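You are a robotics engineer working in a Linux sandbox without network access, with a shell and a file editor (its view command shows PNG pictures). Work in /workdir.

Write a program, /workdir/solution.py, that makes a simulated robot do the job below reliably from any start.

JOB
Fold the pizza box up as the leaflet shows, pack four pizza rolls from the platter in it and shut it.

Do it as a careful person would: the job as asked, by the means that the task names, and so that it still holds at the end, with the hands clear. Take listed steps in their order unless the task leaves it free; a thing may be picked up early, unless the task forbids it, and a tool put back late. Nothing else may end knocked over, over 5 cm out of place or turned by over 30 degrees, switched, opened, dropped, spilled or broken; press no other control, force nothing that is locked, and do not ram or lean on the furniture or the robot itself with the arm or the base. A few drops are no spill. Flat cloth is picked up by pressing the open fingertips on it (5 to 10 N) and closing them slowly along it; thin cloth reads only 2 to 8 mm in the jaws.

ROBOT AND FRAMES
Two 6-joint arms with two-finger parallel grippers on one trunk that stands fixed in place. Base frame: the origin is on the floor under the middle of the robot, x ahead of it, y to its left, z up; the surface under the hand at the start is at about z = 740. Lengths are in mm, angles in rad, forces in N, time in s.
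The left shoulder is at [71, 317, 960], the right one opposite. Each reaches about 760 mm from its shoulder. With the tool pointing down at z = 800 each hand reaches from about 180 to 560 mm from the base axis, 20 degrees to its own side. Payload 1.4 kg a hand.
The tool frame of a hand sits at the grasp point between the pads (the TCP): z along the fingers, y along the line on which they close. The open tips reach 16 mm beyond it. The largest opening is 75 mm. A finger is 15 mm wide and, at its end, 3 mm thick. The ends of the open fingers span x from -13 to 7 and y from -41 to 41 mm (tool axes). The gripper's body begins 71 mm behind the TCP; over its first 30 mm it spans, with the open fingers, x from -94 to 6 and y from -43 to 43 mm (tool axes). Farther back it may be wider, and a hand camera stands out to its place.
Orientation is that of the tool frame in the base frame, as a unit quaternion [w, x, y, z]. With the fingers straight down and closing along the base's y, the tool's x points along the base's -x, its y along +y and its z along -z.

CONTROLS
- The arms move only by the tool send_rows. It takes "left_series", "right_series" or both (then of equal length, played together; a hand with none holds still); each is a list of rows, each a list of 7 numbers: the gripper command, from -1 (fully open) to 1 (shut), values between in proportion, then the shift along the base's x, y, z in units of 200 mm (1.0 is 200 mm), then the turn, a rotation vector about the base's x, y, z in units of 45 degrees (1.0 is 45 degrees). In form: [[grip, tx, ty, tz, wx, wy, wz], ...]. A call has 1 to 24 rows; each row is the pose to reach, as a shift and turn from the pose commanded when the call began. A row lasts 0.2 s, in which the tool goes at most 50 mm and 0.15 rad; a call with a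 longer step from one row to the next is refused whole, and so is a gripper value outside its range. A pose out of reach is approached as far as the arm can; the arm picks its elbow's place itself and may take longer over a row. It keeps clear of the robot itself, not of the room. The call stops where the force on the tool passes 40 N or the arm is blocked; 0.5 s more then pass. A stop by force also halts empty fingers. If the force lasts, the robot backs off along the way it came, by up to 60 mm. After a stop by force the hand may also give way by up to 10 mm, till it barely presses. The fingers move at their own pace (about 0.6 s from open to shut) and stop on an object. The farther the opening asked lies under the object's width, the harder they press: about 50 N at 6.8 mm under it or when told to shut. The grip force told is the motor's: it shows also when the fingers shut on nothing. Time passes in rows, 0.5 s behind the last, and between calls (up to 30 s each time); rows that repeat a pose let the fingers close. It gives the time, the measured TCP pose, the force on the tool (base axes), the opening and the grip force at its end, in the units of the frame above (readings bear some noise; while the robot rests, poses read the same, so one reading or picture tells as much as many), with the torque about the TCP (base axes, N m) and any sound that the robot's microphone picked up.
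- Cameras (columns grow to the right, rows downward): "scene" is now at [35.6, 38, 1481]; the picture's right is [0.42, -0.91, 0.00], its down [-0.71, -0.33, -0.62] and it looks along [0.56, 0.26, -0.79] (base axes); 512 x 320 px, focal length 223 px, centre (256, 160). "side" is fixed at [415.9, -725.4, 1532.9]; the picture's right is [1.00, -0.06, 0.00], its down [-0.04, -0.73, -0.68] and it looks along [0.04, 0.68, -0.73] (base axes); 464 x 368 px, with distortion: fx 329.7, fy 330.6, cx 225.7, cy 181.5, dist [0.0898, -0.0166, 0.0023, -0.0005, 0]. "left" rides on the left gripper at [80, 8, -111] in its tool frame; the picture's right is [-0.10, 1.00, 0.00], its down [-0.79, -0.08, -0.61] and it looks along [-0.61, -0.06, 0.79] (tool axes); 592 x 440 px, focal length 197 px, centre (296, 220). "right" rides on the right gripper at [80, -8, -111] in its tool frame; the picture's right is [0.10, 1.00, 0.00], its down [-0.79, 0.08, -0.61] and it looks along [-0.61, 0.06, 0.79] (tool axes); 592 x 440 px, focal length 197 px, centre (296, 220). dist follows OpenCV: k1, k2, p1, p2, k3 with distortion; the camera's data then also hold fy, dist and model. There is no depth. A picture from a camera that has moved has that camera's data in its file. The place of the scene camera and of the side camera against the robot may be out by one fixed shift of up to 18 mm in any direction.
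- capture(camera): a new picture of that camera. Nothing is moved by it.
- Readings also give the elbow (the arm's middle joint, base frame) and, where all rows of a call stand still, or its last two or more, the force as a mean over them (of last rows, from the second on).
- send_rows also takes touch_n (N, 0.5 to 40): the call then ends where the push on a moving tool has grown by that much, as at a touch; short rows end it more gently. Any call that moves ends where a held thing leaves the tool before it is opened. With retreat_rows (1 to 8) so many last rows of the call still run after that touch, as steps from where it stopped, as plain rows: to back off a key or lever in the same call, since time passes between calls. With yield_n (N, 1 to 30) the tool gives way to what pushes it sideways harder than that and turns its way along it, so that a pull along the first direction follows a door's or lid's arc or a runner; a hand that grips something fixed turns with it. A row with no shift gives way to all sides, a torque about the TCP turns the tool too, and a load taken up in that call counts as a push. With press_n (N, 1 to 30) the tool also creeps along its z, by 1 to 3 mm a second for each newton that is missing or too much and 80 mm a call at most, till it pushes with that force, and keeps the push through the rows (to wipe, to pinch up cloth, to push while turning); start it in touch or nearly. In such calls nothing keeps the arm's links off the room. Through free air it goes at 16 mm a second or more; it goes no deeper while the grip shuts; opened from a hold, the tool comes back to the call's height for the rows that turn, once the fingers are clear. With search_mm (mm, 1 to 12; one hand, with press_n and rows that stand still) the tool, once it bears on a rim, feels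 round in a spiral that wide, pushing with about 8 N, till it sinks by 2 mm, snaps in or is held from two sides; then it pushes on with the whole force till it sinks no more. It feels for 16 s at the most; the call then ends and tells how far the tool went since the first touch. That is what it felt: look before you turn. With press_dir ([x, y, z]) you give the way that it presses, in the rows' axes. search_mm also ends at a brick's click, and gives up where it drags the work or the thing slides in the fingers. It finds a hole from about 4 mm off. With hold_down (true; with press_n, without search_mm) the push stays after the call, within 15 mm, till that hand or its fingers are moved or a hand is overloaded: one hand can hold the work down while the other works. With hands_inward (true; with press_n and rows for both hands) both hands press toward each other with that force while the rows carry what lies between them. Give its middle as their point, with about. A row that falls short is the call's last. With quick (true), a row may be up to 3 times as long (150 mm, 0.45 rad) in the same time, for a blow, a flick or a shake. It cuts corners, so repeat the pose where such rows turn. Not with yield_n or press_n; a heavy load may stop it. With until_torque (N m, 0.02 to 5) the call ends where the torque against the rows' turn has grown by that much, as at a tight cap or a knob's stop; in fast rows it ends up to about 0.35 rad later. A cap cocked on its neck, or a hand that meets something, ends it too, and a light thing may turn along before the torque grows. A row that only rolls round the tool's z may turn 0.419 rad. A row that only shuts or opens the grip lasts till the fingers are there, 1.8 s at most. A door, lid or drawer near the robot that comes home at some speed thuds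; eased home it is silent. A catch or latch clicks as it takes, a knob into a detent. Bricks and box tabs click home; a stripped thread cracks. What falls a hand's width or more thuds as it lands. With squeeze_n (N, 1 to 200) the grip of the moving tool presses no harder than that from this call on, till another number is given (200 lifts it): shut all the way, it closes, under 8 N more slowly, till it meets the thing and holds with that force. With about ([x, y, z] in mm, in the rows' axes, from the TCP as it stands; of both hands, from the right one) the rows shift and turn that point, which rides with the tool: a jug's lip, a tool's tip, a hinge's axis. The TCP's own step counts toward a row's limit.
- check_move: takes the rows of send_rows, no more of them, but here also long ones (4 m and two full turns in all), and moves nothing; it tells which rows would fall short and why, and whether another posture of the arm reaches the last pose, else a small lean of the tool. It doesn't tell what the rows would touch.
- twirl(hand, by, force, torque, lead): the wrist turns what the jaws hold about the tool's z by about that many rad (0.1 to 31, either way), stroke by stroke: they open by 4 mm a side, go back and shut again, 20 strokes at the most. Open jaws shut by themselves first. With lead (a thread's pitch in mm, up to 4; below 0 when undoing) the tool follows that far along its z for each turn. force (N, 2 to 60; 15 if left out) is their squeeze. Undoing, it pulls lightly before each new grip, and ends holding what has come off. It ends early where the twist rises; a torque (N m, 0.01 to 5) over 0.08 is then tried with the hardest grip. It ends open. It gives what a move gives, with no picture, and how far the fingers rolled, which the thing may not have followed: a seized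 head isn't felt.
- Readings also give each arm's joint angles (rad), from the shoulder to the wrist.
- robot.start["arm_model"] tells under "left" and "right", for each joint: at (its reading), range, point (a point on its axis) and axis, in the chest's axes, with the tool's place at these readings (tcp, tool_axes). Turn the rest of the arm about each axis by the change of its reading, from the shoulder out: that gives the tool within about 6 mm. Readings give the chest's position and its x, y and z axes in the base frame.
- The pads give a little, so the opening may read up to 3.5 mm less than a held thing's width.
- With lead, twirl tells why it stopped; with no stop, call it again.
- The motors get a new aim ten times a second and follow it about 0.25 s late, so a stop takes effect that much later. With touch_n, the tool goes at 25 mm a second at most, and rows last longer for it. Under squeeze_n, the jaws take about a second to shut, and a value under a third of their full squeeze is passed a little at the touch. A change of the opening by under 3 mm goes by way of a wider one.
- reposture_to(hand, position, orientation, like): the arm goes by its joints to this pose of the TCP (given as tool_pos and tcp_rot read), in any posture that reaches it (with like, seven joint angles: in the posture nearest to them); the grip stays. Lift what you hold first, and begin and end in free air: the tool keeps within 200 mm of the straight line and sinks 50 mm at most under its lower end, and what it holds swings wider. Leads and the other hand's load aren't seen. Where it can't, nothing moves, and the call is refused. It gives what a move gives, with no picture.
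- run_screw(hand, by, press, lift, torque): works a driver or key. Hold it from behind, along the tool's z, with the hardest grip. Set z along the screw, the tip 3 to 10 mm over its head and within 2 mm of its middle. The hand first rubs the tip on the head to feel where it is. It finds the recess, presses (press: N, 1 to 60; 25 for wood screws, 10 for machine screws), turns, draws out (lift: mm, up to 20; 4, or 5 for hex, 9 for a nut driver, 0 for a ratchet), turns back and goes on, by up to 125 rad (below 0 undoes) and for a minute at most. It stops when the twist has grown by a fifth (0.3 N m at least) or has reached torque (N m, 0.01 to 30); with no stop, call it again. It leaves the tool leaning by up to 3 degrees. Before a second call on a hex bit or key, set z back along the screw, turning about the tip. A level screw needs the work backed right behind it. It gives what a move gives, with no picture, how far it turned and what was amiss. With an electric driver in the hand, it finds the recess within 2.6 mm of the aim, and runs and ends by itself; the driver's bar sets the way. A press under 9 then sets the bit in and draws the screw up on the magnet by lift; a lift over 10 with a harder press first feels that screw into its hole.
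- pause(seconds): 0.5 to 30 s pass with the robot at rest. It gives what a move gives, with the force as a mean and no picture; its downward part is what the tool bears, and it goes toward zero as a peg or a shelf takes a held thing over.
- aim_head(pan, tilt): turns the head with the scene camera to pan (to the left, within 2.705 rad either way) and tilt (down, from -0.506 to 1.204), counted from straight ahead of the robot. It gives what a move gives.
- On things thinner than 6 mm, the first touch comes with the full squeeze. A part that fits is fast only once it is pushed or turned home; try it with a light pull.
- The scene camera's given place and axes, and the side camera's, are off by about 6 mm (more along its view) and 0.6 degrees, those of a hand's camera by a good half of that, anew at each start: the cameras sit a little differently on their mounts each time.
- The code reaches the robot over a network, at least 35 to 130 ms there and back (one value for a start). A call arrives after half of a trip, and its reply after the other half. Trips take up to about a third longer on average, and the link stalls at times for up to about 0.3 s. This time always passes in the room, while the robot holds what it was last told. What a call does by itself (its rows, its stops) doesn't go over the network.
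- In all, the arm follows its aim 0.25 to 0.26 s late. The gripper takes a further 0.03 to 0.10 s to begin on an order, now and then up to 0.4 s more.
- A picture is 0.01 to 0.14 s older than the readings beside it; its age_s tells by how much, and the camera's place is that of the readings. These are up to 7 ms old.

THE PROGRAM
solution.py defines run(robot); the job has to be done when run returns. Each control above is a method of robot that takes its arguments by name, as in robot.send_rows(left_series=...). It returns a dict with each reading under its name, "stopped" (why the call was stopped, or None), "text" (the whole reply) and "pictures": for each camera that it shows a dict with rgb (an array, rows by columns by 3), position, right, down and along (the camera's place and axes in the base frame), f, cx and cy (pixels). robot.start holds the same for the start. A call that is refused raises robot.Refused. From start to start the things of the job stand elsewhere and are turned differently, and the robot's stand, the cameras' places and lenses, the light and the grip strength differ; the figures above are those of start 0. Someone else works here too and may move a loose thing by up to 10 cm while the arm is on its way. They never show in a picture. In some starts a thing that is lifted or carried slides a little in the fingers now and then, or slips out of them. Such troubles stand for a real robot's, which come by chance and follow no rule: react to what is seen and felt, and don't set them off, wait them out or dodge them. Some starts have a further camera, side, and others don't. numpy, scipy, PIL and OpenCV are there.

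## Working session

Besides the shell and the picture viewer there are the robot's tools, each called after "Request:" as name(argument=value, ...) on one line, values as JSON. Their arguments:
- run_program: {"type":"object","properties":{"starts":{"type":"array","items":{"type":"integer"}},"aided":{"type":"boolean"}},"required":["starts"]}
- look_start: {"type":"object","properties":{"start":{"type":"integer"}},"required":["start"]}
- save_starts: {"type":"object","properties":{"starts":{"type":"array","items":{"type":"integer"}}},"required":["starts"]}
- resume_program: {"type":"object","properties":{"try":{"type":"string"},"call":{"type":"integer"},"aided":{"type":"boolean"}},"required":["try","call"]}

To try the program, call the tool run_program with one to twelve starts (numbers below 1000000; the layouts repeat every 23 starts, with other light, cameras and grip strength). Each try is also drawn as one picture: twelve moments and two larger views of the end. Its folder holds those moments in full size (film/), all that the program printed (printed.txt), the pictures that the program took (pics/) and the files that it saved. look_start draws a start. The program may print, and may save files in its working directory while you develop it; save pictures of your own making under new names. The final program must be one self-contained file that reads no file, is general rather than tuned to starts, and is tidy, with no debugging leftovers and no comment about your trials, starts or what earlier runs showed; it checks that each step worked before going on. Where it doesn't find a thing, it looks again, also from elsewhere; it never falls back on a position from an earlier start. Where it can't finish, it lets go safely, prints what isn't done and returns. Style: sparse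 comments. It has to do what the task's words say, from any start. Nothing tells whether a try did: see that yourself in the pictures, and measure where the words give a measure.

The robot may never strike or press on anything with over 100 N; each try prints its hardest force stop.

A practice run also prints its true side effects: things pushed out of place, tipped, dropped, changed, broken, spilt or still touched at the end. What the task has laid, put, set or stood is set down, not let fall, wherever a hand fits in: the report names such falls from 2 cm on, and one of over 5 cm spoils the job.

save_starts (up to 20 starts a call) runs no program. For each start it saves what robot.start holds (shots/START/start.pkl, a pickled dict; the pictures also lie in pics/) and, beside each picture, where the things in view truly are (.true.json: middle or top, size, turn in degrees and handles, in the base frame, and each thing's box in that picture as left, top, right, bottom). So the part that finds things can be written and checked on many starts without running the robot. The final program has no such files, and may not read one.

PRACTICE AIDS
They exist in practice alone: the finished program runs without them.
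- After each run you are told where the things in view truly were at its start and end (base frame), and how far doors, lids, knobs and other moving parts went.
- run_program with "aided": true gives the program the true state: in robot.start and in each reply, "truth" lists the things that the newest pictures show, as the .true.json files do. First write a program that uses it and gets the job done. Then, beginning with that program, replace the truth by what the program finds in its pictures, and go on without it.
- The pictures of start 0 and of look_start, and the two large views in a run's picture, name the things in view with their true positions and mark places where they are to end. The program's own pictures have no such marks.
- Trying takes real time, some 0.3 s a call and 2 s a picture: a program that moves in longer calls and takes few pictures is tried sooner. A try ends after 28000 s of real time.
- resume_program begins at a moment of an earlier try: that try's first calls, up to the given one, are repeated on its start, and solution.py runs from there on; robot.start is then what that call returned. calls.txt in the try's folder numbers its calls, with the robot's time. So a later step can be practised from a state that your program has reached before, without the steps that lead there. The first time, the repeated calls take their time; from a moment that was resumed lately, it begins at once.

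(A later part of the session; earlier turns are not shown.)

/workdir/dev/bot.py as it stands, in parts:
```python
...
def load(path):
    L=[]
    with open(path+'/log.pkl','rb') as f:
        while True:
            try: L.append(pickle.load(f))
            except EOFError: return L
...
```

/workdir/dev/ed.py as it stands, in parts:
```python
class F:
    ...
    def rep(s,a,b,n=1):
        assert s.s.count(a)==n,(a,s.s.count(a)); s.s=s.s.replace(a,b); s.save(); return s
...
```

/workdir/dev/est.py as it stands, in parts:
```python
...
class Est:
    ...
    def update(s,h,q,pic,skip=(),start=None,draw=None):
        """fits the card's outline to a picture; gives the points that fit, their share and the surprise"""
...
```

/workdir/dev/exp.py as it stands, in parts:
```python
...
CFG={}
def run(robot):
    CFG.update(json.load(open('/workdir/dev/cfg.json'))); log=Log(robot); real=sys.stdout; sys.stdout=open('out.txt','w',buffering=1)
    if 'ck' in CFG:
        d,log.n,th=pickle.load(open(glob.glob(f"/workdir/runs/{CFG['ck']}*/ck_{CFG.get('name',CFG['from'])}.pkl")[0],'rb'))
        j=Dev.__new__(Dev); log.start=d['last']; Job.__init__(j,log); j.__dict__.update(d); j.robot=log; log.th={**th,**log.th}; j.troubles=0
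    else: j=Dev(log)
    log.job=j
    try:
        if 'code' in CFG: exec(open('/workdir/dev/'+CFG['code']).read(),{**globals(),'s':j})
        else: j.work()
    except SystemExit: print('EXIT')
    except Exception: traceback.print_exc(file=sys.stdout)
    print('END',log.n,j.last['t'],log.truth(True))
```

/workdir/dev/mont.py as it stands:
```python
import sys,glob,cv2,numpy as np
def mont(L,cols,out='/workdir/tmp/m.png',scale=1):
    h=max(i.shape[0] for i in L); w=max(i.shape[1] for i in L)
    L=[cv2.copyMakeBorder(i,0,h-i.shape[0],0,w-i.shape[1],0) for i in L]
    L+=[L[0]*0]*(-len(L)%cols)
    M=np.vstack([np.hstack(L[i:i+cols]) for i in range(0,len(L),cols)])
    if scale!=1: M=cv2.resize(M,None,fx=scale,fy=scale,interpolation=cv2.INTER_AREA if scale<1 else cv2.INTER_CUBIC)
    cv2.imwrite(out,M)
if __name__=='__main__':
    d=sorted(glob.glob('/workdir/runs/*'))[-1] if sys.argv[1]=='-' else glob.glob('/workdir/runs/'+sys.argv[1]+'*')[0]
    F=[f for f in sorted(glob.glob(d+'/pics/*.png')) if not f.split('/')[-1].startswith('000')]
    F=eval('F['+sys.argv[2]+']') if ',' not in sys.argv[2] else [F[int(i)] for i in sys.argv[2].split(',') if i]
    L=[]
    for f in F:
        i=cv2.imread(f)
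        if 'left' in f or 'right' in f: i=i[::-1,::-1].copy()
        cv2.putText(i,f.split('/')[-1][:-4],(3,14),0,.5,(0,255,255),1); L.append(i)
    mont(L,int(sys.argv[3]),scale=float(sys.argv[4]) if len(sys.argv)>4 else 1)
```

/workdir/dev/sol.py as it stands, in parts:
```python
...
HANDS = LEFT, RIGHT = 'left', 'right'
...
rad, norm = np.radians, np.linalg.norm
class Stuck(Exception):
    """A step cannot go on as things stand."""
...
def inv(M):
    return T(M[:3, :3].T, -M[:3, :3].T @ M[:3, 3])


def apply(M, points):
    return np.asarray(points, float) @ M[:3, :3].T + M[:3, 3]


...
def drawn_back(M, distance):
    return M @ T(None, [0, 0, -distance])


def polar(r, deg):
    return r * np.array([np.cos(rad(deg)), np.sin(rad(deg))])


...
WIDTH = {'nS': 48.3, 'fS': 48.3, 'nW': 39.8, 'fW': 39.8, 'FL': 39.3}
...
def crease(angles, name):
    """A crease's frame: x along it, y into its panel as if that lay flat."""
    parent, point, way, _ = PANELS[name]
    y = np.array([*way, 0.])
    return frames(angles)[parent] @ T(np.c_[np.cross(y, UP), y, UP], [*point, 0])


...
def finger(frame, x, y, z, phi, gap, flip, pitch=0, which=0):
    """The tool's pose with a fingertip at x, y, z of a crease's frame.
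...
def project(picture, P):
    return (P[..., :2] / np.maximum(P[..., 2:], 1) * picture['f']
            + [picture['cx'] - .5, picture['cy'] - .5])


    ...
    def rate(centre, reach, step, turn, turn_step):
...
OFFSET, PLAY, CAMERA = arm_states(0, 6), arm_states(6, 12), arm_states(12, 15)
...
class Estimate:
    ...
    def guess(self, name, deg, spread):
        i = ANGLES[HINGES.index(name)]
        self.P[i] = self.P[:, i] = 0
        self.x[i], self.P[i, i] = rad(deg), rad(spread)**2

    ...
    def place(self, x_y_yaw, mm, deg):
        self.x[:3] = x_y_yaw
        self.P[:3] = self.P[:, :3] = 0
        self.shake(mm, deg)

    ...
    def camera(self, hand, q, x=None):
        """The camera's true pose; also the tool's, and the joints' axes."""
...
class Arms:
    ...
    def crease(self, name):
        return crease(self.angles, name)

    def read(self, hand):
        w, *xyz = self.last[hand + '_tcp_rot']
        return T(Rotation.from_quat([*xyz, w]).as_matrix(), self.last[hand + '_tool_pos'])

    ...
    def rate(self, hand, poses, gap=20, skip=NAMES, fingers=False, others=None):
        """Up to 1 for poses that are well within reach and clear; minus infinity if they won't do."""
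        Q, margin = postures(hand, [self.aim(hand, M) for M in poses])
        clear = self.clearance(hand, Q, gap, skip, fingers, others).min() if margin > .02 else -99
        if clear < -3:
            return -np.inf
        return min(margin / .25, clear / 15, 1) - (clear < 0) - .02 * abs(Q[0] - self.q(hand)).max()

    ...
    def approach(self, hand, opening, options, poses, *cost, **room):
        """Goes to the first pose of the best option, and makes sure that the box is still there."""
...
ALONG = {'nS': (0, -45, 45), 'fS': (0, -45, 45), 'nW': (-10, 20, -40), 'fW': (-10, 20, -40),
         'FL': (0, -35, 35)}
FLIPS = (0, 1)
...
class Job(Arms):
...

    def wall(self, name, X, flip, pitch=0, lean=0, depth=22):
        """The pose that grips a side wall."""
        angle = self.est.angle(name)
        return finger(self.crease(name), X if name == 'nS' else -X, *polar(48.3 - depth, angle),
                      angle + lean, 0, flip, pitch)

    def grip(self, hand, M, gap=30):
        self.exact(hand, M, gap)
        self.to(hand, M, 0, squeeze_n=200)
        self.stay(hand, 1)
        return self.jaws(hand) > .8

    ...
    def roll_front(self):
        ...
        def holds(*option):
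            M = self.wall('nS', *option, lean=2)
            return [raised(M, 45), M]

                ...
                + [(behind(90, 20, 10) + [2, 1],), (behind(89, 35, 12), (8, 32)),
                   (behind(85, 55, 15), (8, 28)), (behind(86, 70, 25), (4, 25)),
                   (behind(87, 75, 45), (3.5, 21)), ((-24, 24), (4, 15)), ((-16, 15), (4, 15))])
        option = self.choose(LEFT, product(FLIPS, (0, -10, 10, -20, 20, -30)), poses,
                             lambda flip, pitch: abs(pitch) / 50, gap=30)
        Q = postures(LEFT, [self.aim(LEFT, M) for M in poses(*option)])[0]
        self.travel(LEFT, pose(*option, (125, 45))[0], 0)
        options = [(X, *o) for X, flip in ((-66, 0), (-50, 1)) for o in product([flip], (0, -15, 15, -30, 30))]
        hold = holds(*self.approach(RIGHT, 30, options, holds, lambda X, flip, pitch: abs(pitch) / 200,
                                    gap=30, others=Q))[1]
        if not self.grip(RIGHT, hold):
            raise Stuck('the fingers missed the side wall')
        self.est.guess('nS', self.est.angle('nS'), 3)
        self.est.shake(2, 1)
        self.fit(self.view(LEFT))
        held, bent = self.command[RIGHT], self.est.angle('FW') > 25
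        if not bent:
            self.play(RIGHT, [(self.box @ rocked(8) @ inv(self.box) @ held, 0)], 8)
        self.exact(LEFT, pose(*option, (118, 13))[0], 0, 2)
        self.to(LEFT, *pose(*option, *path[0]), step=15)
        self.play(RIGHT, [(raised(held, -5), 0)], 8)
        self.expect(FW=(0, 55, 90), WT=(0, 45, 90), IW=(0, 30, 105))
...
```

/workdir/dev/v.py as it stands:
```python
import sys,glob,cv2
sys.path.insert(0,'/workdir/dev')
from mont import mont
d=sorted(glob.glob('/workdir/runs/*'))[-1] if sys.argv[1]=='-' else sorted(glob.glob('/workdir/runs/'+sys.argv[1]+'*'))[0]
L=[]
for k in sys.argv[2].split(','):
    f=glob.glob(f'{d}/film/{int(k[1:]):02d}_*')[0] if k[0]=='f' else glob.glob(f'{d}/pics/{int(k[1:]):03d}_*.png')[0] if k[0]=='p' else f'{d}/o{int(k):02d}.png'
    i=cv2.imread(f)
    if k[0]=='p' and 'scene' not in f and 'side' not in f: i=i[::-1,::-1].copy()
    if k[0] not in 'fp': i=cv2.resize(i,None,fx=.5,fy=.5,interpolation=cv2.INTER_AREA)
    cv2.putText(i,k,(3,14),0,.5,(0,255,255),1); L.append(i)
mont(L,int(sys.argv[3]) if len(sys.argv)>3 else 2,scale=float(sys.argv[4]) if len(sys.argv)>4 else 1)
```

```bash
cd /workdir; sed -n '/^128 /,/^149 /p' runs/070_start24/trace.txt | cut -c1-200; python3 dev/v.py 070_start24 21,22,23,24 2 0.5
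```

```text
128 t219.9 travel:943<approach<ear r17 [134.1 -71.   72.6] g30.0/0 F[-3.  4. -0.] box[ 417 -183  742],0,0 fS=72 nFE=83 nS=72 
129 capture {'camera': 'right'} look:1067<approach<ear 
  look 25 r look:1067<approach<ear [220] n245 s0.84 hand[-1.8  1.9  1.5] box[-0.5 -0.9 -0.3]  
130 t221.6 exact:870<grip<ear r2 [137.5 -82.3  37.8] g50.1/0 F[-3.  7.  2.] box[ 417 -183  742],0,0 fFE=-4 fS=67 nFE=83 nS=72 
131 t222.4 exact:870<grip<ear r1 [137.8 -86.6  35.1] g50.1/0 F[ 2. -5.  2.] box[ 417 -183  742],0,0 fFE=-6 fS=62 nFE=83 nS=72 
132 t223.2 exact:870<grip<ear r1 [137.9 -88.2  32.1] g50.1/0 F[ 3. -4.  1.] box[ 417 -183  742],0,0 fFE=-7 fS=59 nFE=83 nS=72 
133 t224.0 exact:870<grip<ear r1 [130.5 -74.1  23. ] g50.1/0 F[ 1. -3.  0.] box[ 417 -183  742],0,0 fS=59 nFE=83 nS=72 
134 t225.2 grip:1181<ear<turn_in r1 [128.4 -71.1  23.6] g0.0/38 F[-1.  2.  0.] box[ 417 -183  742],0,0 fS=59 nFE=83 nS=72 
135 t226.0 grip:1182<ear<turn_in r1 [128.4 -71.1  23.6] g0.0/39 F[-1.  1. -0.] box[ 417 -183  742],0,0 fS=59 nFE=83 nS=72 
136 t227.3 let_go:1186<ear<turn_in r1 [126.2 -64.4  19.6] g26.1/0 F[ 1. -3. -0.] box[ 417 -183  742],0,0 fS=59 nFE=83 nS=72 
137 t228.1 let_go:1187<ear<turn_in r1 [126.  -65.3  62.2] g26.1/0 F[-2.  2. -1.] box[ 417 -183  742],0,0 fS=59 nFE=83 nS=72 
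138 capture {'camera': 'right'} look:1067<ear<turn_in 
  look 26 r look:1067<ear<turn_in [185, 183, 189, 208] n222 s0.89 hand[0.8 0.2 0.4] box[ 1.  -0.5  0.1] fFE:-3/-1 
139 t232.0 travel:943<approach<ear r2 [135.7 -80.6  72.1] g30.0/0 F[-5. 10. -2.] box[ 417 -183  742],0,0 fS=59 nFE=83 nS=72 cpu3
140 capture {'camera': 'right'} look:1067<approach<ear 
  look 27 r look:1067<approach<ear [195] n215 s0.84 hand[ 0.3 -0.6 -0.2] box[-0.   0.4  0.1]  
141 t233.7 exact:870<grip<ear r2 [137.7 -94.2  30.5] g42.0/0 F[-2.  2.  1.] box[ 417 -183  742],0,0 fFE=-6 fS=52 nFE=83 nS=72 
142 t234.5 exact:870<grip<ear r1 [137.8 -94.3  29.3] g42.0/0 F[-6. 12.  2.] box[ 417 -183  742],0,0 fFE=-6 fS=51 nFE=83 nS=72 
143 t235.3 exact:870<grip<ear r1 [137.6 -95.3  29.4] g42.0/0 F[-2.  5.  1.] box[ 417 -183  742],0,0 fFE=-6 fS=50 nFE=83 nS=72 
144 t236.1 exact:870<grip<ear r1 [137.5 -96.4  28.6] g42.0/0 F[-1.  5.  2.] box[ 417 -183  742],0,0 fFE=-6 fS=48 nFE=83 nS=72 
145 t237.3 grip:1181<ear<turn_in r1 [ 137.5 -100.7   28.5] g0.0/39 F[-1.  3.  0.] box[ 417 -183  742],0,0 fS=57 nFE=83 nS=72 
146 t238.1 grip:1182<ear<turn_in r1 [ 137.5 -100.7   28.5] g0.0/39 F[-1.  2.  0.] box[ 417 -183  742],0,0 fS=57 nFE=83 nS=72 
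147 t239.4 let_go:1186<ear<turn_in r1 [135.2 -87.6  24.7] g26.1/0 F[ 1. -3.  0.] box[ 417 -183  742],0,0 fS=57 nFE=83 nS=72 
148 t240.2 let_go:1187<ear<turn_in r1 [137.6 -89.6  66.8] g26.1/0 F[ 2. -3. -1.] box[ 417 -183  742],0,0 fS=57 nFE=83 nS=72 
149 capture {'camera': 'right'} look:1067<ear<turn_in 
```

```bash
cd /workdir; cat > tmp/reach2.py <<'E'
import sys; sys.path.insert(0,'dev')
from sol import *
import pickle
np.set_printoptions(precision=2,suppress=True,linewidth=200)
d,_,_=pickle.load(open('runs/070_start38/ck_ears.pkl','rb'))
class R: start=d['last']
j=Job(R); j.__dict__.update(d)
j.est.x[OFFSET[RIGHT]]=0; j.est.leaflet=[]; j.rolls=[]
def pose(name,x,flip,angle,phi,depth,pitch):
    tip = polar(WIDTH[name], angle) - polar(depth, phi) + polar(1.5, phi - 90)
    return finger(j.crease(name), x, *tip, phi, 3, flip, pitch, 1)
for name in ('nS','nW','fS','fW'):
  for bx,by in product((350,380,410,440,480),(-190,)):
    j.est.place((bx,by,np.pi/2),1,1); out=[]
    for pitch in (-45,-30,-15,0,15,30,45):
        best=0
        for x,flip,phi in product(ALONG[name],FLIPS,(55,65,75,84)):
            for turn in range(150,89,-6):
                if turn<=best: break
                P=[pose(name,x,flip,a,max(a,phi),15,pitch) for a in (15,90,turn)]
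                if j.rate(RIGHT,[drawn_back(P[0],38)]+P)>.15: best=turn; break
        out.append(best)
    print(name,bx,by,out)
E
OMP_NUM_THREADS=1 python3 tmp/reach2.py
```

```text
nS 350 -190 [0, 0, 0, 0, 0, 0, 0]
nS 380 -190 [144, 138, 138, 132, 132, 126, 0]
nS 410 -190 [138, 138, 132, 126, 126, 120, 0]
nS 440 -190 [132, 132, 126, 126, 120, 120, 0]
nS 480 -190 [126, 126, 120, 120, 114, 114, 0]
nW 350 -190 [0, 126, 132, 132, 0, 0, 0]
nW 380 -190 [0, 126, 126, 132, 138, 138, 144]
nW 410 -190 [0, 120, 126, 132, 132, 138, 138]
nW 440 -190 [0, 114, 120, 126, 126, 132, 132]
nW 480 -190 [0, 108, 114, 120, 120, 126, 126]
fS 350 -190 [0, 138, 150, 144, 144, 138, 144]
fS 380 -190 [0, 0, 150, 150, 150, 144, 150]
fS 410 -190 [0, 0, 0, 0, 150, 150, 150]
fS 440 -190 [0, 0, 0, 0, 0, 0, 0]
fS 480 -190 [0, 0, 0, 0, 0, 0, 0]
fW 350 -190 [144, 138, 144, 150, 150, 138, 0]
fW 380 -190 [150, 144, 150, 150, 150, 108, 0]
fW 410 -190 [150, 150, 150, 150, 0, 0, 0]
fW 440 -190 [0, 0, 0, 0, 0, 0, 0]
fW 480 -190 [0, 0, 0, 0, 0, 0, 0]
```

```bash
cd /workdir; cat > tmp/edge.py <<'E'
import sys,glob; sys.path.insert(0,'dev')
from sol import *
import pickle
for r in sorted(glob.glob('runs/070_*')):
    d,_,th=pickle.load(open(r+'/ck_sides.pkl','rb')); e=d['est']; t=th['pizza box']
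    print(r,'est',e.x[:2].round(),'true',t['centre'],'edge',e.edge,'edge in true',round(e.edge-e.x[0]+t['centre'][0]),d['head_error'].round())
E
python3 tmp/edge.py; ls runs/070_start26/pics | head -12; ls shots | wc -l; ls shots/3/pics
```

```text
runs/070_start24 est [326. -85.] true [354.0, -84.0, 741.0] edge 188.0 edge in true 216 [-30.  21.]
runs/070_start26 est [ 465. -269.] true [484.0, -270.0, 741.0] edge 240.0 edge in true 259 [-11.   5.]
runs/070_start30 est [ 523. -107.] true [534.0, -105.0, 741.0] edge 304.0 edge in true 315 [-21.   3.]
runs/070_start33 est [ 490. -167.] true [496.0, -164.0, 741.0] edge 356.0 edge in true 362 [  0. -19.]
runs/070_start38 est [ 348. -200.] true [359.0, -200.0, 741.0] edge 208.0 edge in true 219 [-18.  -2.]
runs/070_start40 est [ 491. -211.] true [504.0, -207.0, 741.0] edge 250.0 edge in true 263 [-5. -3.]
000_left.json
000_left.png
000_right.json
000_right.png
000_scene.json
000_scene.png
000_side.json
000_side.png
005_scene.json
005_scene.png
008_right.json
008_right.png
23
000_left.json
000_left.png
000_left.true.json
000_right.json
000_right.png
000_right.true.json
000_scene.json
000_scene.png
000_scene.true.json
000_side.json
000_side.png
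000_side.true.json
```

```bash
cd /workdir; cat > tmp/edge2.py <<'E'
import sys,glob; sys.path.insert(0,'dev')
from sol import *
import pickle
ims=[]
for r,k in (('33',6),('26',6),('30',6),('40',6),('24',9),('38',12)):
    est,un,hand,q,pic,hid,_=pickle.load(open(f'runs/070_start{r}/v{k:02d}.pkl','rb'))
    C=est.camera(hand,q)[0]
    xs,ys=np.arange(150,450,1.),np.arange(-450,50,1.)
    grid = np.stack(np.meshgrid(xs, ys, [740]), -1)[:, :, 0]
    P=apply(inv(C), grid); u=np.float32(project(pic,P)); u[P[...,2]<10]=-5
    im=cv2.remap(np.ascontiguousarray(pic['rgb'][...,::-1]),u,None,cv2.INTER_LINEAR)
    e=int(est.edge-150); im[::6,e]=(0,0,255); im[1::6,e]=(0,0,255)
    cv2.putText(im,r,(5,20),0,.6,(0,255,0),2); ims.append(im)
cv2.imwrite('tmp/m.png',np.hstack(ims))
E
python3 tmp/edge2.py
```

```text
(no output)
```

View /workdir/tmp/m.png

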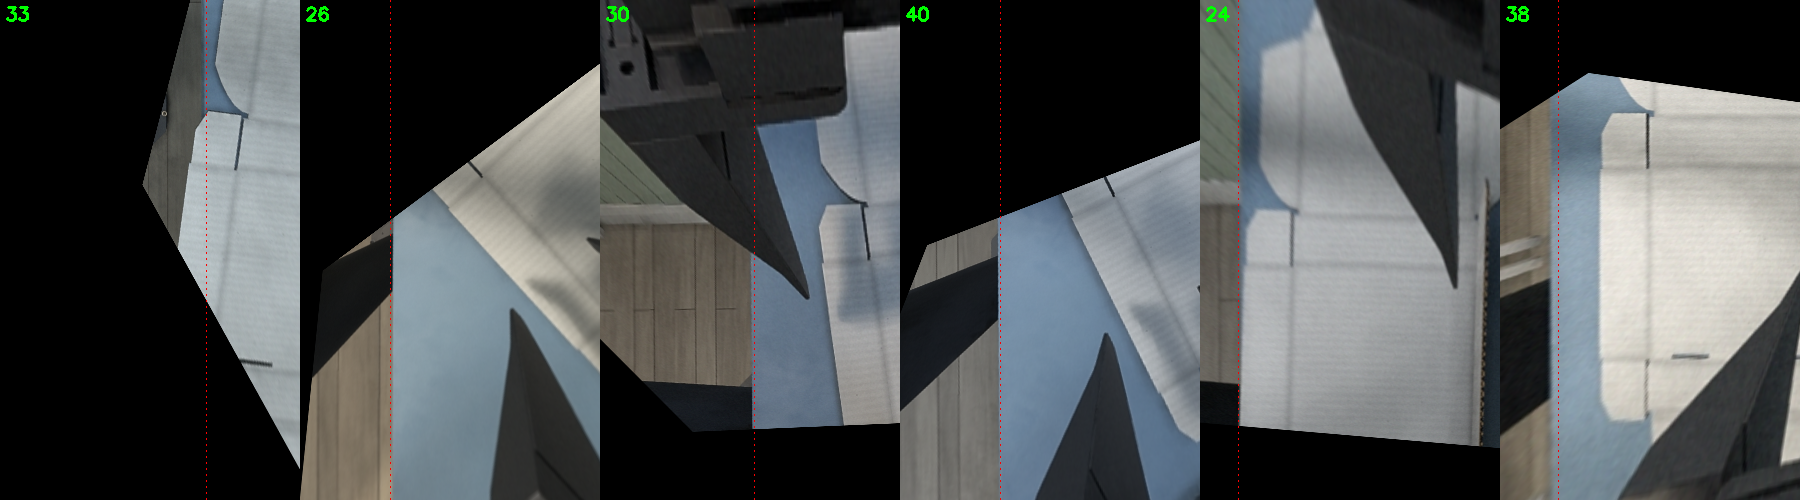

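```bash
cd /workdir; for r in 26 38 24 40 30 33; do echo == $r; grep -h "pinch:12[89]" runs/070_start$r/trace.txt | grep -v "look\|approach" | grep "pinch:128[789]\|pinch:129[01]" | awk '{$2=""; print}' | sed 's/<fold<sides//; s/box\[[^]]*\],[-0-9]*,//' | cut -c1-120 | head -15; done
```

```text
== 26
21  pinch:1287 r3 [ 1.1 109.4 -1.4] g66.6/12 F[-0. 2. 21.] 0
22  pinch:1288 r5 [ 1.1 90.5 9.9] g43.1/0 F[ 5. -3. 18.] 0
23  pinch:1289 r2 [ 1. 91.1 10. ] g44.0/0 F[ 2. 1. 18.] 0
24  pinch:1290 r2 [ 1.3 104. 22.4] g73.6/0 F[ 6. -4. 3.] 0
25  pinch:1291 r4 [ -0. 108. 45.9] g73.9/0 F[ 6. -3. -2.] 0
33  pinch:1287 r3 [ 0.9 110.4 -1.6] g64.7/8 F[ 3. -1. 21.] 0
34  pinch:1288 r5 [ 0.6 92.5 10. ] g43.5/0 F[ 5. -3. 19.] 0 nS=7
35  pinch:1289 r2 [ 0.6 92.5 9.5] g42.0/0 F[-1. 2. 19.] 0 nS=7
36  pinch:1290 r2 [ 0.6 106.1 22.3] g73.6/0 F[1. 2. 5.] 0 nS=7
37  pinch:1291 r4 [ -0.4 109.2 44.3] g74.1/0 F[ 5. -3. -2.] 0 nS=7
70  pinch:1287 r3 [ 4.4 -109. -3.4] g60.5/10 F[-2. 1. 19.] 0 nS=41
71  pinch:1288 r5 [ 2.4 -93.6 8.4] g44.0/0 F[ 2. -4. 13.] 0 fS=12 nS=41
72  pinch:1289 r2 [ 2.9 -93.5 8.4] g42.7/0 F[ 0. -2. 12.] 0 fS=12 nS=41
73  pinch:1290 r3 [ 2.4 -106.7 21.9] g73.6/0 F[ 1. -2. 4.] 0 fS=12 nS=41
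74  pinch:1291 r4 [ 2.5 -107.8 46.8] g73.6/0 F[-4. 9. 0.] 0 fS=12 nS=41
== 38
23  pinch:1287 r3 [ 2.3 -112.2 -1.1] g61.4/5 F[ 1. -3. 20.] 0
24  pinch:1288 r5 [ 2.8 -95.8 9.5] g46.1/0 F[ 1. -4. 14.] 0 fS=11
25  pinch:1289 r2 [ 2.3 -94.8 8.9] g42.5/0 F[-0. -2. 14.] 0 fS=11
26  pinch:1290 r3 [ 2.6 -112.8 22.9] g74.2/0 F[-1. 3. 5.] 0 fS=11
27  pinch:1291 r4 [ -0.9 -109.3 46.7] g74.5/0 F[ 0. 2. -0.] 0 fS=11
36  pinch:1287 r3 [ 2.2 -113.7 -1. ] g56.7/3 F[ 1. -5. 19.] 0 fS=11
37  pinch:1288 r5 [ 2.2 -106.7 18.8] g45.9/0 F[-0. -0. 3.] 0 fS=16 stopped in row 5 (right hand): the arm was blocked (h
38  pinch:1290 r1 [ 2.3 -113.3 23.1] g73.1/0 F[ 0. -2. 3.] 0 fS=16
39  pinch:1291 r5 [ 1.5 -96.4 39.2] g73.3/0 F[-1. 8. 1.] 0 fS=16
76  pinch:1287 r3 [ 1.4 111. 0.5] g63.4/12 F[ 2. 1. 22.] 0 fS=75
77  pinch:1288 r5 [ 1.7 95.1 11.7] g44.3/0 F[-2. 6. 18.] 0 fS=75 nS=12
78  pinch:1289 r2 [ 1.9 94.4 11.4] g42.2/0 F[ 0. 2. 17.] 0 fS=75 nS=12
79  pinch:1290 r2 [ -0.3 107.7 23.7] g74.0/0 F[1. 3. 3.] 0 fS=75 nS=12
80  pinch:1291 r4 [ -2.7 108.1 48.5] g74.2/0 F[ 1. -4. -1.] 0 fS=75 nS=12
89  pinch:1287 r3 [ 2.8 112.1 0.4] g63.2/7 F[-0. 4. 23.] 0 fS=75 nS=12
== 24
22  pinch:1287 r3 [ 3.6 -107.4 -5.7] g63.3/10 F[ 4. -6. 17.] 0
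23  pinch:1288 r5 [ 2.5 -90.2 5.7] g43.2/0 F[ 2. -2. 13.] 0 fS=8
24  pinch:1289 r2 [ 3.1 -89.7 5.8] g43.5/0 F[ 4. -3. 14.] 0 fS=8
25  pinch:1290 r3 [ 3.1 -104.1 19.3] g74.4/0 F[ 0. -1. 2.] 0 fS=8
26  pinch:1291 r4 [ 1.1 -109.6 47.2] g74.4/0 F[-5. 8. 1.] 0 fS=8
60  pinch:1287 r3 [ -4.9 112.7 -2.8] g64.2/11 F[ 3. 2. 17.] 0 fS=73
61  pinch:1288 r5 [-6.8 95. 7.8] g44.4/0 F[ 1. 2. 17.] 0 fS=73 nS=4
62  pinch:1289 r2 [-6.5 94. 7.6] g42.3/0 F[ 1. 1. 16.] 0 fS=73 nS=4
63  pinch:1290 r2 [ -5. 108.7 20.6] g73.8/0 F[-1. 0. 3.] 0 fS=73 nS=4
64  pinch:1291 r4 [ -0. 108.9 48.5] g74.1/0 F[ 1. -5. -1.] 0 fS=73 nS=4
70  pinch:1287 r3 [ -1.4 117.8 -2.8] g57.9/9 F[-2. 0. 20.] 0 fS=73 nS=4
71  pinch:1288 r5 [ -5.2 107. 9.8] g46.2/5 F[ 3. 1. 14.] 0 fS=72 nS=36
72  pinch:1289 r2 [ -5.3 107.3 9.4] g44.1/15 F[ 1. 4. 18.] 0 fS=72 nS=35
73  pinch:1290 r2 [ -4.1 121. 21. ] g73.8/0 F[-1. 4. 7.] 0 fS=72 nS=15
74  pinch:1291 r4 [ 1.1 110.7 44.8] g74.1/0 F[ 0. -5. -2.] 0 fS=72 nS=15
== 40
23  pinch:1287 r3 [ 2. 108.1 -0.7] g67.5/15 F[-0. 1. 20.] 0
24  pinch:1288 r5 [ 2.2 89.1 10.5] g42.6/0 F[-3. 6. 19.] 0 nS=5
25  pinch:1289 r2 [ 2.2 89. 10.5] g42.6/0 F[ 0. 3. 17.] 0 nS=5
26  pinch:1290 r2 [ 5.1 96.1 22.8] g73.5/0 F[-2. 4. 0.] 0 nS=5
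27  pinch:1291 r4 [ 0.4 107.5 48.8] g73.5/0 F[ 6. -4. -1.] 0 nS=5
34  pinch:1287 r3 [ 0.6 112.9 -1.3] g61.0/7 F[-2. 2. 22.] 0 nS=5
35  pinch:1288 r5 [ 1.1 103.5 11.5] g45.2/2 F[-3. 8. 19.] 0 nS=34
36  pinch:1289 r2 [ 1.1 102.7 11.1] g43.3/0 F[ 2. 2. 19.] 0 nS=16
37  pinch:1290 r2 [ 1. 116.8 24.1] g73.9/0 F[ 3. -1. 4.] 0 nS=16
38  pinch:1291 r4 [ -0.6 110.1 45.8] g74.3/0 F[ 5. -3. -2.] 0 nS=16
69  pinch:1287 r3 [ 3.9 -108.6 -3.2] g61.8/15 F[-1. 1. 20.] 0 nS=57
70  pinch:1288 r5 [ 1.9 -94. 8.7] g45.0/0 F[ 1. -3. 16.] 0 fS=8 nS=57
71  pinch:1289 r2 [ 0.8 -93.7 8.2] g42.2/0 F[ 1. -4. 14.] 0 fS=8 nS=57
72  pinch:1290 r3 [ 1.4 -109.6 21.5] g73.9/0 F[ 1. -0. 3.] 0 fS=8 nS=57
73  pinch:1291 r4 [ 1.3 -109. 47.2] g74.1/0 F[-0. -2. -1.] 0 fS=8 nS=57
== 30
21  pinch:1287 r3 [-49.4 115.2 -1.7] g61.6/6 F[ 2. 1. 22.] 0
22  pinch:1288 r5 [-48.2 96.8 10. ] g42.0/0 F[-2. 6. 18.] 0 nS=5
23  pinch:1289 r2 [-48.3 96.6 10.1] g42.0/0 F[-1. 3. 19.] 0 nS=5
24  pinch:1290 r2 [-46.5 108.4 23.6] g73.8/0 F[ 1. -2. 2.] 0 nS=5
25  pinch:1291 r4 [-43.8 108.7 46.5] g74.2/0 F[ 1. -4. -1.] 0 nS=5
39  pinch:1287 r3 [-48.6 111.9 -1.2] g64.0/12 F[-0. 2. 23.] 0 nS=5
40  pinch:1288 r5 [-49. 104. 11.6] g45.1/5 F[ 3. -2. 18.] 0 nS=36
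41  pinch:1289 r2 [-49.3 103.9 11.4] g45.1/0 F[ 3. -3. 19.] 0 nS=19
42  pinch:1290 r2 [-45.2 106.5 24.1] g73.8/0 F[ 0. -1. 2.] 0 nS=19
43  pinch:1291 r5 [-45.2 107.1 44.9] g73.8/0 F[ 2. -5. -2.] 0 nS=19
78  pinch:1287 r3 [ 4.7 -109.7 -1.3] g61.2/10 F[ 2. -6. 18.] 0 nS=46
79  pinch:1288 r5 [ 4.2 -95.2 10.6] g45.5/0 F[ 1. -5. 14.] 0 nS=46
80  pinch:1289 r2 [ 2.6 -94.2 9.8] g42.0/0 F[-0. -2. 13.] 0 nS=46
81  pinch:1290 r3 [ 3.6 -106.7 23. ] g74.2/0 F[-0. 1. 2.] 0 nS=46
82  pinch:1291 r4 [ 1.2 -108.1 52.3] g74.2/0 F[-2. 7. -0.] 0 nS=46
== 33
100  pinch:1287 r3 [ -1.9 -111.4 -1.5] g57.8/14 F[-0. 3. 19.] 0
101  pinch:1288 r5 [ -1. -104.9 16.5] g43.2/0 F[-1. 2. 0.] 0 fS=4 stopped in row 5 (right hand): the arm was blocked (ha
102  pinch:1290 r1 [ -4.1 -110.3 22.6] g74.2/0 F[ 1. -1. 0.] 0 fS=4
103  pinch:1291 r4 [ -4.8 -101.2 45.2] g74.2/0 F[-0. 12. 1.] 0 fS=4
112  pinch:1287 r3 [ -1.6 -117.2 -1.5] g51.2/2 F[ 0. -5. 19.] 0 fS=4
113  pinch:1288 r5 [ 0.6 -111. 17.8] g42.6/0 F[ 0. -0. 0.] 0 fS=12 stopped in row 5 (right hand): the arm was blocked (h
114  pinch:1290 r1 [ 1.3 -113.4 21.5] g73.6/0 F[0. 1. 1.] 0 fS=12
115  pinch:1291 r4 [ 1.7 -104. 47.4] g73.6/0 F[-0. 9. 0.] 0 fS=12
```

```bash
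cd /workdir; cat dev/ed.py; python3 - <<'E'
import sys; sys.path.insert(0,'dev')
from ed import F
F('d').rep('''    def wall(self, name, X, flip, pitch=0, lean=0, depth=22):
        """The pose that grips a side wall."""
        angle = self.est.angle(name)
''','''    def wall(self, name, X, flip, pitch=0, lean=0, depth=22, angle=None):
        """The pose that grips a side wall."""
        angle = angle or self.est.angle(name)
''').rep('''            M = self.wall('nS', *option, lean=2)
''','''            M = self.wall('nS', *option, angle=90)
''').rep('''        hold = holds(*self.approach(RIGHT, 30, options, holds, lambda X, flip, pitch: abs(pitch) / 200,
                                    gap=30, others=Q))[1]
        if not self.grip(RIGHT, hold):
            raise Stuck('the fingers missed the side wall')
        self.est.guess('nS', self.est.angle('nS'), 3)
''','''        wide = 26 + 100 * np.cos(rad(min(self.est.angle('nS'), 86)))
        hold = holds(*self.approach(RIGHT, wide, options, holds, lambda X, flip, pitch: abs(pitch) / 200,
                                    gap=wide, others=Q))[1]
        if not self.grip(RIGHT, hold, wide):
            raise Stuck('the fingers missed the side wall')
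        self.est.guess('nS', 90, 3)
''')
import re
s=open('dev/exp.py').read()
s=s.replace('''glob.glob(f"/workdir/runs/{CFG['ck']}*/ck_''','''glob.glob(f"/workdir/runs/{CFG['ck']}*{start}/ck_''').replace("def run(robot):\n","def run(robot):\n    import os; start=os.getcwd().split('_')[-1]; print(os.getcwd())\n")
open('dev/exp.py','w').write(s)
s=open('dev/cfg').read()
s=s.replace('''    r=glob.glob(f"/workdir/runs/{d['ck']}*")[0]
    print(r,[l for l in open(r+'/out.txt') if l.startswith('MARK '+d.get('name',d['from'])+' ')])''','''    for r in glob.glob(f"/workdir/runs/{d['ck']}*"): print(r,[l[:130] for l in open(r+'/out.txt') if l.startswith('MARK '+d.get('name',d['from'])+' ')])''')
open('dev/cfg','w').write(s)
E
dev/cfg ck=070 from=front troubles=1; grep -n "cwd\|workdir" runs/070_start38/printed.txt | head
```

```text
class F:
    def __init__(s,p): s.p='/workdir/src/'+{'a':'a_geometry','b':'b_vision','c':'c_arms','d':'d_job'}[p]+'.py'; s.s=open(s.p).read()
    def rep(s,a,b,n=1):
        assert s.s.count(a)==n,(a,s.s.count(a)); s.s=s.s.replace(a,b); s.save(); return s
    def span(s,a,b,new):
        i=s.s.index(a); j=s.s.index(b,i+1); s.s=s.s[:i]+new+s.s[j:]; s.save(); return s
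    def save(s): open(s.p,'w').write(s.s)
/workdir/runs/070_start40 []
/workdir/runs/070_start30 ['MARK front 290 t457 box[ 405 -193  742],3,0 fBE=85 fFE=81 fS=78 nBE=83 nFE=84 nS=69\n']
/workdir/runs/070_start33 []
/workdir/runs/070_start38 ['MARK front 193 t304 box[ 400 -195  742],-1,0 fBE=86 fFE=83 fS=75 nBE=84 nFE=84 nS=72\n']
/workdir/runs/070_start26 ['MARK front 186 t303 box[ 409 -201  742],-1,0 fBE=85 fFE=84 fS=78 nBE=85 nFE=84 nS=71\n']
/workdir/runs/070_start24 []
```

```bash
cd /workdir; python3 - <<'E'
s=open('dev/exp.py').read()
s=s.replace("    import os; start=os.getcwd().split('_')[-1]; print(os.getcwd())\n","")
i=s.index("        d,log.n,th=pickle"); j=s.index("\n",i)
s=s[:i]+'''        d,log.n,th=min((pickle.load(open(p,'rb')) for c in CFG['ck'].split(',') for p in glob.glob(f"/workdir/runs/{c}*/ck_{CFG.get('name',CFG['from'])}.pkl")),
            key=lambda c:abs(c[0]['last']['t']-robot.start['t'])+sum(norm(np.subtract(c[0]['last'][h+'_tool_pos'],robot.start[h+'_tool_pos'])) for h in HANDS))
        print('resumed',d['last']['t'],robot.start['t'])'''+s[j:]
open('dev/exp.py','w').write(s)
E
dev/cfg ck=070 from=front troubles=1 >/dev/null
```

```text
(no output)
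```

Request:
resume_program(try="070_start38", call=193, aided=true)

```text
start 38: the program ran to its end; ended at 458 s after 121 calls; force stops 0; side effects: none; picture: runs/071_start38/film.png
truly, at the start (base frame, mm): pizza box middle [359.0, -200.0, 741.0], turned -159.0 degrees; pizza roll middle [415.0, 156.0, 754.0], turned -90.0 degrees; pizza box inside top [360.0, -202.0, 743.0], turned -159.0 degrees; pizza roll middle [385.0, 237.0, 754.0], turned -10.0 degrees; pizza roll middle [503.0, 188.0, 754.0], turned 110.0 degrees; pizza roll middle [473.0, 269.0, 754.0], turned -170.0 degrees; pizza box front wall middle [315.0, -88.0, 741.0], turned to -0.0 degrees (shut 90.0, open 0.0); pizza box wall top middle [305.0, -62.0, 741.0], turned to -0.0 degrees (shut 90.0, open 0.0); pizza box inner wall middle [295.0, -37.0, 741.0], turned to 0.0 degrees (shut 90.0, open 0.0); pizza box right front ear middle [207.0, -129.0, 741.0], turned to -0.0 degrees (shut 90.0, open 0.0); pizza box left front ear middle [422.0, -44.0, 741.0], turned to -0.0 degrees (shut 90.0, open 0.0); pizza box right side middle [251.0, -243.0, 741.0], turned to 0.0 degrees (shut 90.0, open 0.0); pizza box left side middle [467.0, -158.0, 741.0], turned to 0.0 degrees (shut 90.0, open 0.0); platter middle [444.0, 213.0, 745.0], turned 110.0 degrees; pizza box back wall middle [403.0, -313.0, 741.0], turned to -0.0 degrees (shut 90.0, open 0.0); pizza box right back ear middle [295.0, -354.0, 741.0], turned to 0.0 degrees (shut 90.0, open 0.0)
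truly, at the end (base frame, mm): pizza box middle [402.0, -195.0, 741.0], turned 178.0 degrees; pizza roll middle [415.0, 156.0, 754.0], turned -90.0 degrees; pizza box inside top [402.0, -197.0, 743.0], turned 178.0 degrees; pizza roll middle [385.0, 237.0, 754.0], turned -10.0 degrees; pizza roll middle [503.0, 188.0, 754.0], turned 110.0 degrees; pizza roll middle [473.0, 269.0, 754.0], turned -170.0 degrees; pizza box right back ear middle [325.0, -289.0, 772.0], turned to 84.3 degrees (shut 90.0, open 0.0); pizza box right side middle [303.0, -192.0, 765.0], turned to 72.6 degrees (shut 90.0, open 0.0); pizza box right front ear middle [335.0, -98.0, 773.0], turned to 86.6 degrees (shut 90.0, open 0.0); pizza box inner wall middle [407.0, -41.0, 782.0], turned to 0.4 degrees (shut 90.0, open 0.0); pizza box left front ear middle [475.0, -103.0, 772.0], turned to 85.7 degrees (shut 90.0, open 0.0); pizza box front wall middle [406.0, -75.0, 748.0], turned to 14.4 degrees (shut 90.0, open 0.0); pizza box wall top middle [407.0, -51.0, 757.0], turned to 52.9 degrees (shut 90.0, open 0.0); pizza box left side middle [500.0, -199.0, 765.0], turned to 74.7 degrees (shut 90.0, open 0.0); pizza box back wall middle [398.0, -316.0, 742.0], turned to 0.0 degrees (shut 90.0, open 0.0); pizza box left back ear middle [470.0, -293.0, 772.0], turned to 85.6 degrees (shut 90.0, open 0.0)
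truly, parts that move: pizza box front wall turns from 90 (shut) to 0 (open) degrees: -0 at the start, -2.6 to 91 on the way, 14.4 at the end; pizza box wall top turns from 90 (shut) to 0 (open) degrees: -0 at the start, -0.1 to 104.5 on the way, 52.9 at the end; pizza box inner wall turns from 90 (shut) to 0 (open) degrees: 0 at the start, 0 to 12.9 on the way, 0.4 at the end; pizza box right front ear turns from 90 (shut) to 0 (open) degrees: -0 at the start, -0.9 to 160.8 on the way, 86.6 at the end; pizza box left front ear turns from 90 (shut) to 0 (open) degrees: -0 at the start, -5 to 159.4 on the way, 85.7 at the end; pizza box right side turns from 90 (shut) to 0 (open) degrees: 0 at the start, 0 to 134.7 on the way, 72.6 at the end; pizza box left side turns from 90 (shut) to 0 (open) degrees: 0 at the start, 0 to 138.1 on the way, 74.7 at the end; pizza box back wall turns from 90 (shut) to 0 (open) degrees: -0 at the start, -1.2 to 6.1 on the way, 0 at the end
```

Request:
resume_program(try="070_start26", call=186, aided=true)

```text
start 26: the program ran to its end; ended at 927 s after 456 calls; force stops 0; side effects: none; picture: runs/072_start26/film.png
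truly, at the start (base frame, mm): pizza box middle [484.0, -270.0, 741.0], turned 137.0 degrees; pizza roll middle [625.0, 213.0, 754.0], turned 44.0 degrees; pizza box inside top [483.0, -271.0, 743.0], turned 137.0 degrees; pizza roll middle [588.0, 136.0, 754.0], turned 124.0 degrees; pizza roll middle [503.0, 178.0, 754.0], turned -36.0 degrees; pizza roll middle [541.0, 255.0, 754.0], turned -116.0 degrees; pizza box right side middle [399.0, -191.0, 741.0], turned to 0.0 degrees (shut 90.0, open 0.0); pizza box right back ear middle [318.0, -279.0, 741.0], turned to 0.0 degrees (shut 90.0, open 0.0); platter middle [564.0, 196.0, 745.0], turned -116.0 degrees; pizza box right front ear middle [483.0, -102.0, 741.0], turned to -0.0 degrees (shut 90.0, open 0.0); pizza box back wall middle [402.0, -358.0, 741.0], turned to -0.0 degrees (shut 90.0, open 0.0); pizza box right lid wing middle [244.0, -373.0, 741.0], turned to 0.0 degrees (shut 90.0, open 0.0); pizza box front wall middle [566.0, -181.0, 741.0], turned to -0.0 degrees (shut 90.0, open 0.0); pizza box wall top middle [585.0, -161.0, 741.0], turned to -0.0 degrees (shut 90.0, open 0.0); pizza box inner wall middle [603.0, -142.0, 741.0], turned to 0.0 degrees (shut 90.0, open 0.0); pizza box lid middle [323.0, -443.0, 741.0], turned to 0.0 degrees (shut 90.0, open 0.0)
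truly, at the end (base frame, mm): pizza box middle [392.0, -149.0, 741.0], turned -176.0 degrees; pizza roll middle [426.0, -177.0, 753.0], turned -77.0 degrees; pizza box inside top [392.0, -151.0, 743.0], turned -176.0 degrees; pizza roll middle [353.0, -183.0, 753.0], turned 113.0 degrees; pizza roll middle [422.0, -116.0, 753.0], turned 38.0 degrees; pizza roll middle [361.0, -122.0, 753.0], turned -112.0 degrees; pizza box lid flap middle [406.0, -353.0, 955.0], turned to 54.0 degrees (shut 90.0, open 0.0); pizza box right lid wing middle [308.0, -314.0, 867.0], turned to 65.1 degrees (shut 90.0, open 0.0); pizza box lid middle [404.0, -321.0, 856.0], turned to 20.2 degrees (shut 90.0, open 0.0); pizza box left lid wing middle [495.0, -300.0, 867.0], turned to 73.0 degrees (shut 90.0, open 0.0); pizza box right back ear middle [334.0, -248.0, 766.0], turned to 86.9 degrees (shut 90.0, open 0.0); pizza box back wall middle [400.0, -263.0, 758.0], turned to 43.1 degrees (shut 90.0, open 0.0)
truly, parts that move: pizza box right side turns from 90 (shut) to 0 (open) degrees: 0 at the start, 0 to 127.6 on the way, 88.8 at the end; pizza box right back ear turns from 90 (shut) to 0 (open) degrees: 0 at the start, -0.6 to 161.2 on the way, 86.9 at the end; pizza box right front ear turns from 90 (shut) to 0 (open) degrees: -0 at the start, -1.2 to 160.5 on the way, 89.6 at the end; pizza box back wall turns from 90 (shut) to 0 (open) degrees: -0 at the start, -1.7 to 90.6 on the way, 43.1 at the end; pizza box right lid wing turns from 90 (shut) to 0 (open) degrees: 0 at the start, 0 to 126.3 on the way, 65.1 at the end; pizza box front wall turns from 90 (shut) to 0 (open) degrees: -0 at the start, -2.3 to 91.4 on the way, 89.5 at the end; pizza box wall top turns from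 90 (shut) to 0 (open) degrees: -0 at the start, -0.1 to 97.8 on the way, 82.2 at the end; pizza box inner wall turns from 90 (shut) to 0 (open) degrees: 0 at the start, 0 to 105.9 on the way, 96.8 at the end
```

```bash
cd /workdir; ls runs | tail -3
```

```text
070_start40
071_start38
072_start26
```

```bash
cd /workdir; dev/o 072 | cut -c1-200
```

```text
resumed 302.6 302.6
MARK front 186 t303 box[ 409 -201  742],-1,0 fBE=85 fFE=84 fS=78 nBE=85 nFE=84 nS=71
   > 225 342.4 follow:883<roll_front<front l ['stopped in row 2 (left hand): the held thing left the tool; the commanded pose is now the measured one']
   > 233 352.5 follow:883<roll_front<front l ['stopped in row 1 (left hand): the held thing left the tool; the commanded pose is now the measured one']
   > 236 355.8 seat:1579<roll_front<front l ['stopped in row 2 (left hand): the held thing left the tool; the commanded pose is now the measured one']
   > 241 360.7 seat:1586<roll_front<front l ['heard: click, click']
 243 t362 seat True | box[ 423 -198  749],-3,4 BW=3 FW=90 IW=100 fBE=85 fFE=90 fS=89 nBE=85 nFE=90 nS=89 WT=79
 245 t365 roll_front  | box[ 423 -198  742],-3,0 FW=90 IW=100 fBE=85 fFE=90 fS=89 nBE=85 nFE=90 nS=89 WT=79
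MARK lid_edges 248 t371 box[ 423 -198  742],-3,0 FW=90 IW=100 fBE=85 fFE=90 fS=89 nBE=85 nFE=90 nS=89 WT=79
 259 t386 pinch fW 86  | box[ 422 -198  742],-3,0 fBE=85 fFE=90 fW=5 fS=89 nBE=85 nS=89
 270 t400 pinch fW 85.2  | box[ 417 -197  742],-4,0 fBE=85 fFE=90 fW=17 fS=89 nBE=85 nS=89
  look 43 r look:1067<crimp<fold [86, 110, 85, 114, 86, 112] n125 s0.82 hand[ 1.   0.2 -0.5] box[ 1.6 -1.4  0.5] fW:78/74 
 284 t425 crimp fW True | box[ 420 -200  741],-4,0 fBE=85 fFE=90 fW=74 fS=89 nBE=85 nS=89
  look 45 r look:1067<squeeze<fold [80, -18, 81, -32, 82, 132] n133 s1.00 hand[ 0.2 -0.6 -0.1] box[-4.8  3.6 -3.2] fW:74/74 
 295 t440 squeeze fW  | box[ 414 -196  742],-7,0 fBE=85 fFE=90 fW=74 fS=89 nBE=85 nS=89
 308 t459 pinch FL 86  | box[ 416 -184  741],-7,0 IW=100 fBE=85 fW=74 fS=89 FL=17 nBE=85 nS=89
 323 t477 crimp FL True | box[ 417 -182  741],-7,0 IW=100 fBE=85 fW=74 fS=89 FL=55 nBE=84 nS=89
 332 t500 shift  | box[ 404 -189  741],0,0 FW=90 IW=100 fBE=85 fFE=90 fS=89 nBE=84 nFE=90 nS=89 WT=79
 345 t520 pinch nW 86  | box[ 403 -189  742],0,0 fBE=85 fW=74 fS=89 FL=54 nBE=84 nFE=90 nS=89
 357 t533 pinch nW 85.2  | box[ 402 -189  742],-1,0 fBE=85 fW=74 fS=89 FL=54 nBE=84 nFE=90 nS=89
 368 t545 pinch nW 86.8  | box[ 401 -189  742],-1,0 fBE=85 fW=74 fS=89 FL=54 nBE=84 nFE=90 nS=89
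 379 t558 pinch nW 86  | box[ 399 -188  742],-1,0 fBE=85 fW=74 fS=89 FL=54 nBE=84 nFE=90 nS=89
 391 t571 pinch nW 84.5  | box[ 398 -188  742],-2,0 fBE=85 fW=74 fS=89 FL=54 nBE=84 nFE=90 nS=89
 401 t587 shift  | box[ 402 -189  742],0,0 FW=90 IW=100 fBE=85 fS=89 nBE=84 nFE=90 nS=89 WT=79
 414 t602 pinch nW 87.5  | box[ 401 -189  742],0,0 fBE=85 fW=74 fS=89 FL=54 nBE=84 nFE=90 nS=89
 427 t616 pinch nW 86  | box[ 400 -189  742],0,0 fBE=85 fW=74 fS=89 FL=54 nBE=84 nFE=90 nS=89
 439 t630 pinch nW 85.2  | box[ 399 -188  742],-1,0 fBE=85 fW=74 fS=89 FL=54 nBE=84 nFE=90 nS=89
 451 t644 pinch nW 86.8  | box[ 397 -188  742],-1,0 fBE=85 fW=74 fS=89 FL=54 nBE=84 nFE=90 nS=89
 462 t656 pinch nW 86  | box[ 397 -188  742],-1,0 fBE=85 fW=74 fS=89 FL=54 nBE=84 nFE=90 nW=15 nS=89
 474 t672 crimp nW True | box[ 396 -186  741],-1,0 fBE=85 fW=74 fS=89 FL=54 nBE=84 nFE=90 nW=68 nS=89
 485 t684 squeeze nW  | box[ 399 -185  742],1,0 fBE=85 fW=74 fS=89 FL=54 nBE=84 nFE=90 nW=69 nS=89
 496 t698 squeeze nW  | box[ 401 -182  742],3,0 fBE=85 fW=74 fS=89 FL=54 nBE=84 nFE=90 nW=70 nS=89
MARK back_wall 496 t698 box[ 401 -182  742],3,0 FW=90 IW=100 fBE=85 fFE=90 fW=74 fS=89 FL=54 nBE=84 nFE=90 nW=70 nS=89 WT=79
 507 t714 shift  | box[ 382 -161  741],0,0 FW=90 IW=100 fBE=85 fS=89 nBE=84 nFE=90 nW=70 nS=89 WT=79
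  look 83 r look:1067<back_wall [108, 105, 109, 112, 111, 109] n135 s0.75 hand[-0.5 -0.6  0.1] box[ 4.5 -6.1 -0.7] BW:23/17 
MARK pack 521 t735 box[ 389 -169  741],-1,0 BW=17 FW=89 IW=97 fBE=86 fFE=90 fW=74 fS=89 FL=54 nBE=86 nFE=90 nW=70 nS=90 WT=82
 540 t764 carry  | box[ 389 -169  741],-1,0 BW=17 FW=89 IW=97 fBE=86 fFE=90 fS=89 nBE=86 nFE=90 nS=89 WT=82
 561 t797 carry  | box[ 389 -169  741],-1,0 BW=17 FW=89 IW=97 fBE=86 fFE=90 fS=89 nBE=86 nFE=90 nS=89 WT=82
 582 t830 carry  | box[ 389 -169  741],-1,0 BW=17 FW=89 IW=97 fBE=86 fFE=90 fS=89 nBE=86 nFE=90 nS=89 WT=82
 604 t863 carry  | box[ 389 -169  741],-1,0 BW=17 FW=89 IW=97 fBE=86 fFE=90 fS=89 nBE=86 nFE=90 nS=89 WT=82
MARK shut 609 t871 box[ 389 -169  741],-1,0 BW=17 FW=89 IW=97 fBE=86 fFE=90 fW=74 fS=89 LID=-2 FL=54 nBE=86 nFE=90 nW=70 nS=89 WT=82
  look 88 r look:1067<approach<shift [139, 139, 130] n161 s0.79 hand[ 1.5 -0.6  0.5] box[-0.2  1.9  0.3] BW:28/17 
  look 89 r look:1067<shift<settle [116, 104, 115] n141 s0.74 hand[0.  0.5 0.1] box[-1.1  4.   0.1] BW:27/17 
 618 t883 shift  | box[ 382 -159  741],0,0 BW=17 FW=90 IW=97 fBE=86 fS=89 nBE=86 nFE=90 nW=70 nS=89 WT=82
   at 638 push:1762<swing_lid:1779<shut:1813
While trying to shut the lid: the lid jams.
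   at 642 push:1762<swing_lid:1779<shut:1813<attempt:1844
EXIT
END 642 927.2 box[ 392 -149  741],4,0 BW=43 FW=90 IW=97 fBE=90 fFE=90 fW=73 fS=89 LID=20 FL=54 nBE=87 nFE=90 nW=65 nS=89 WT=82
```

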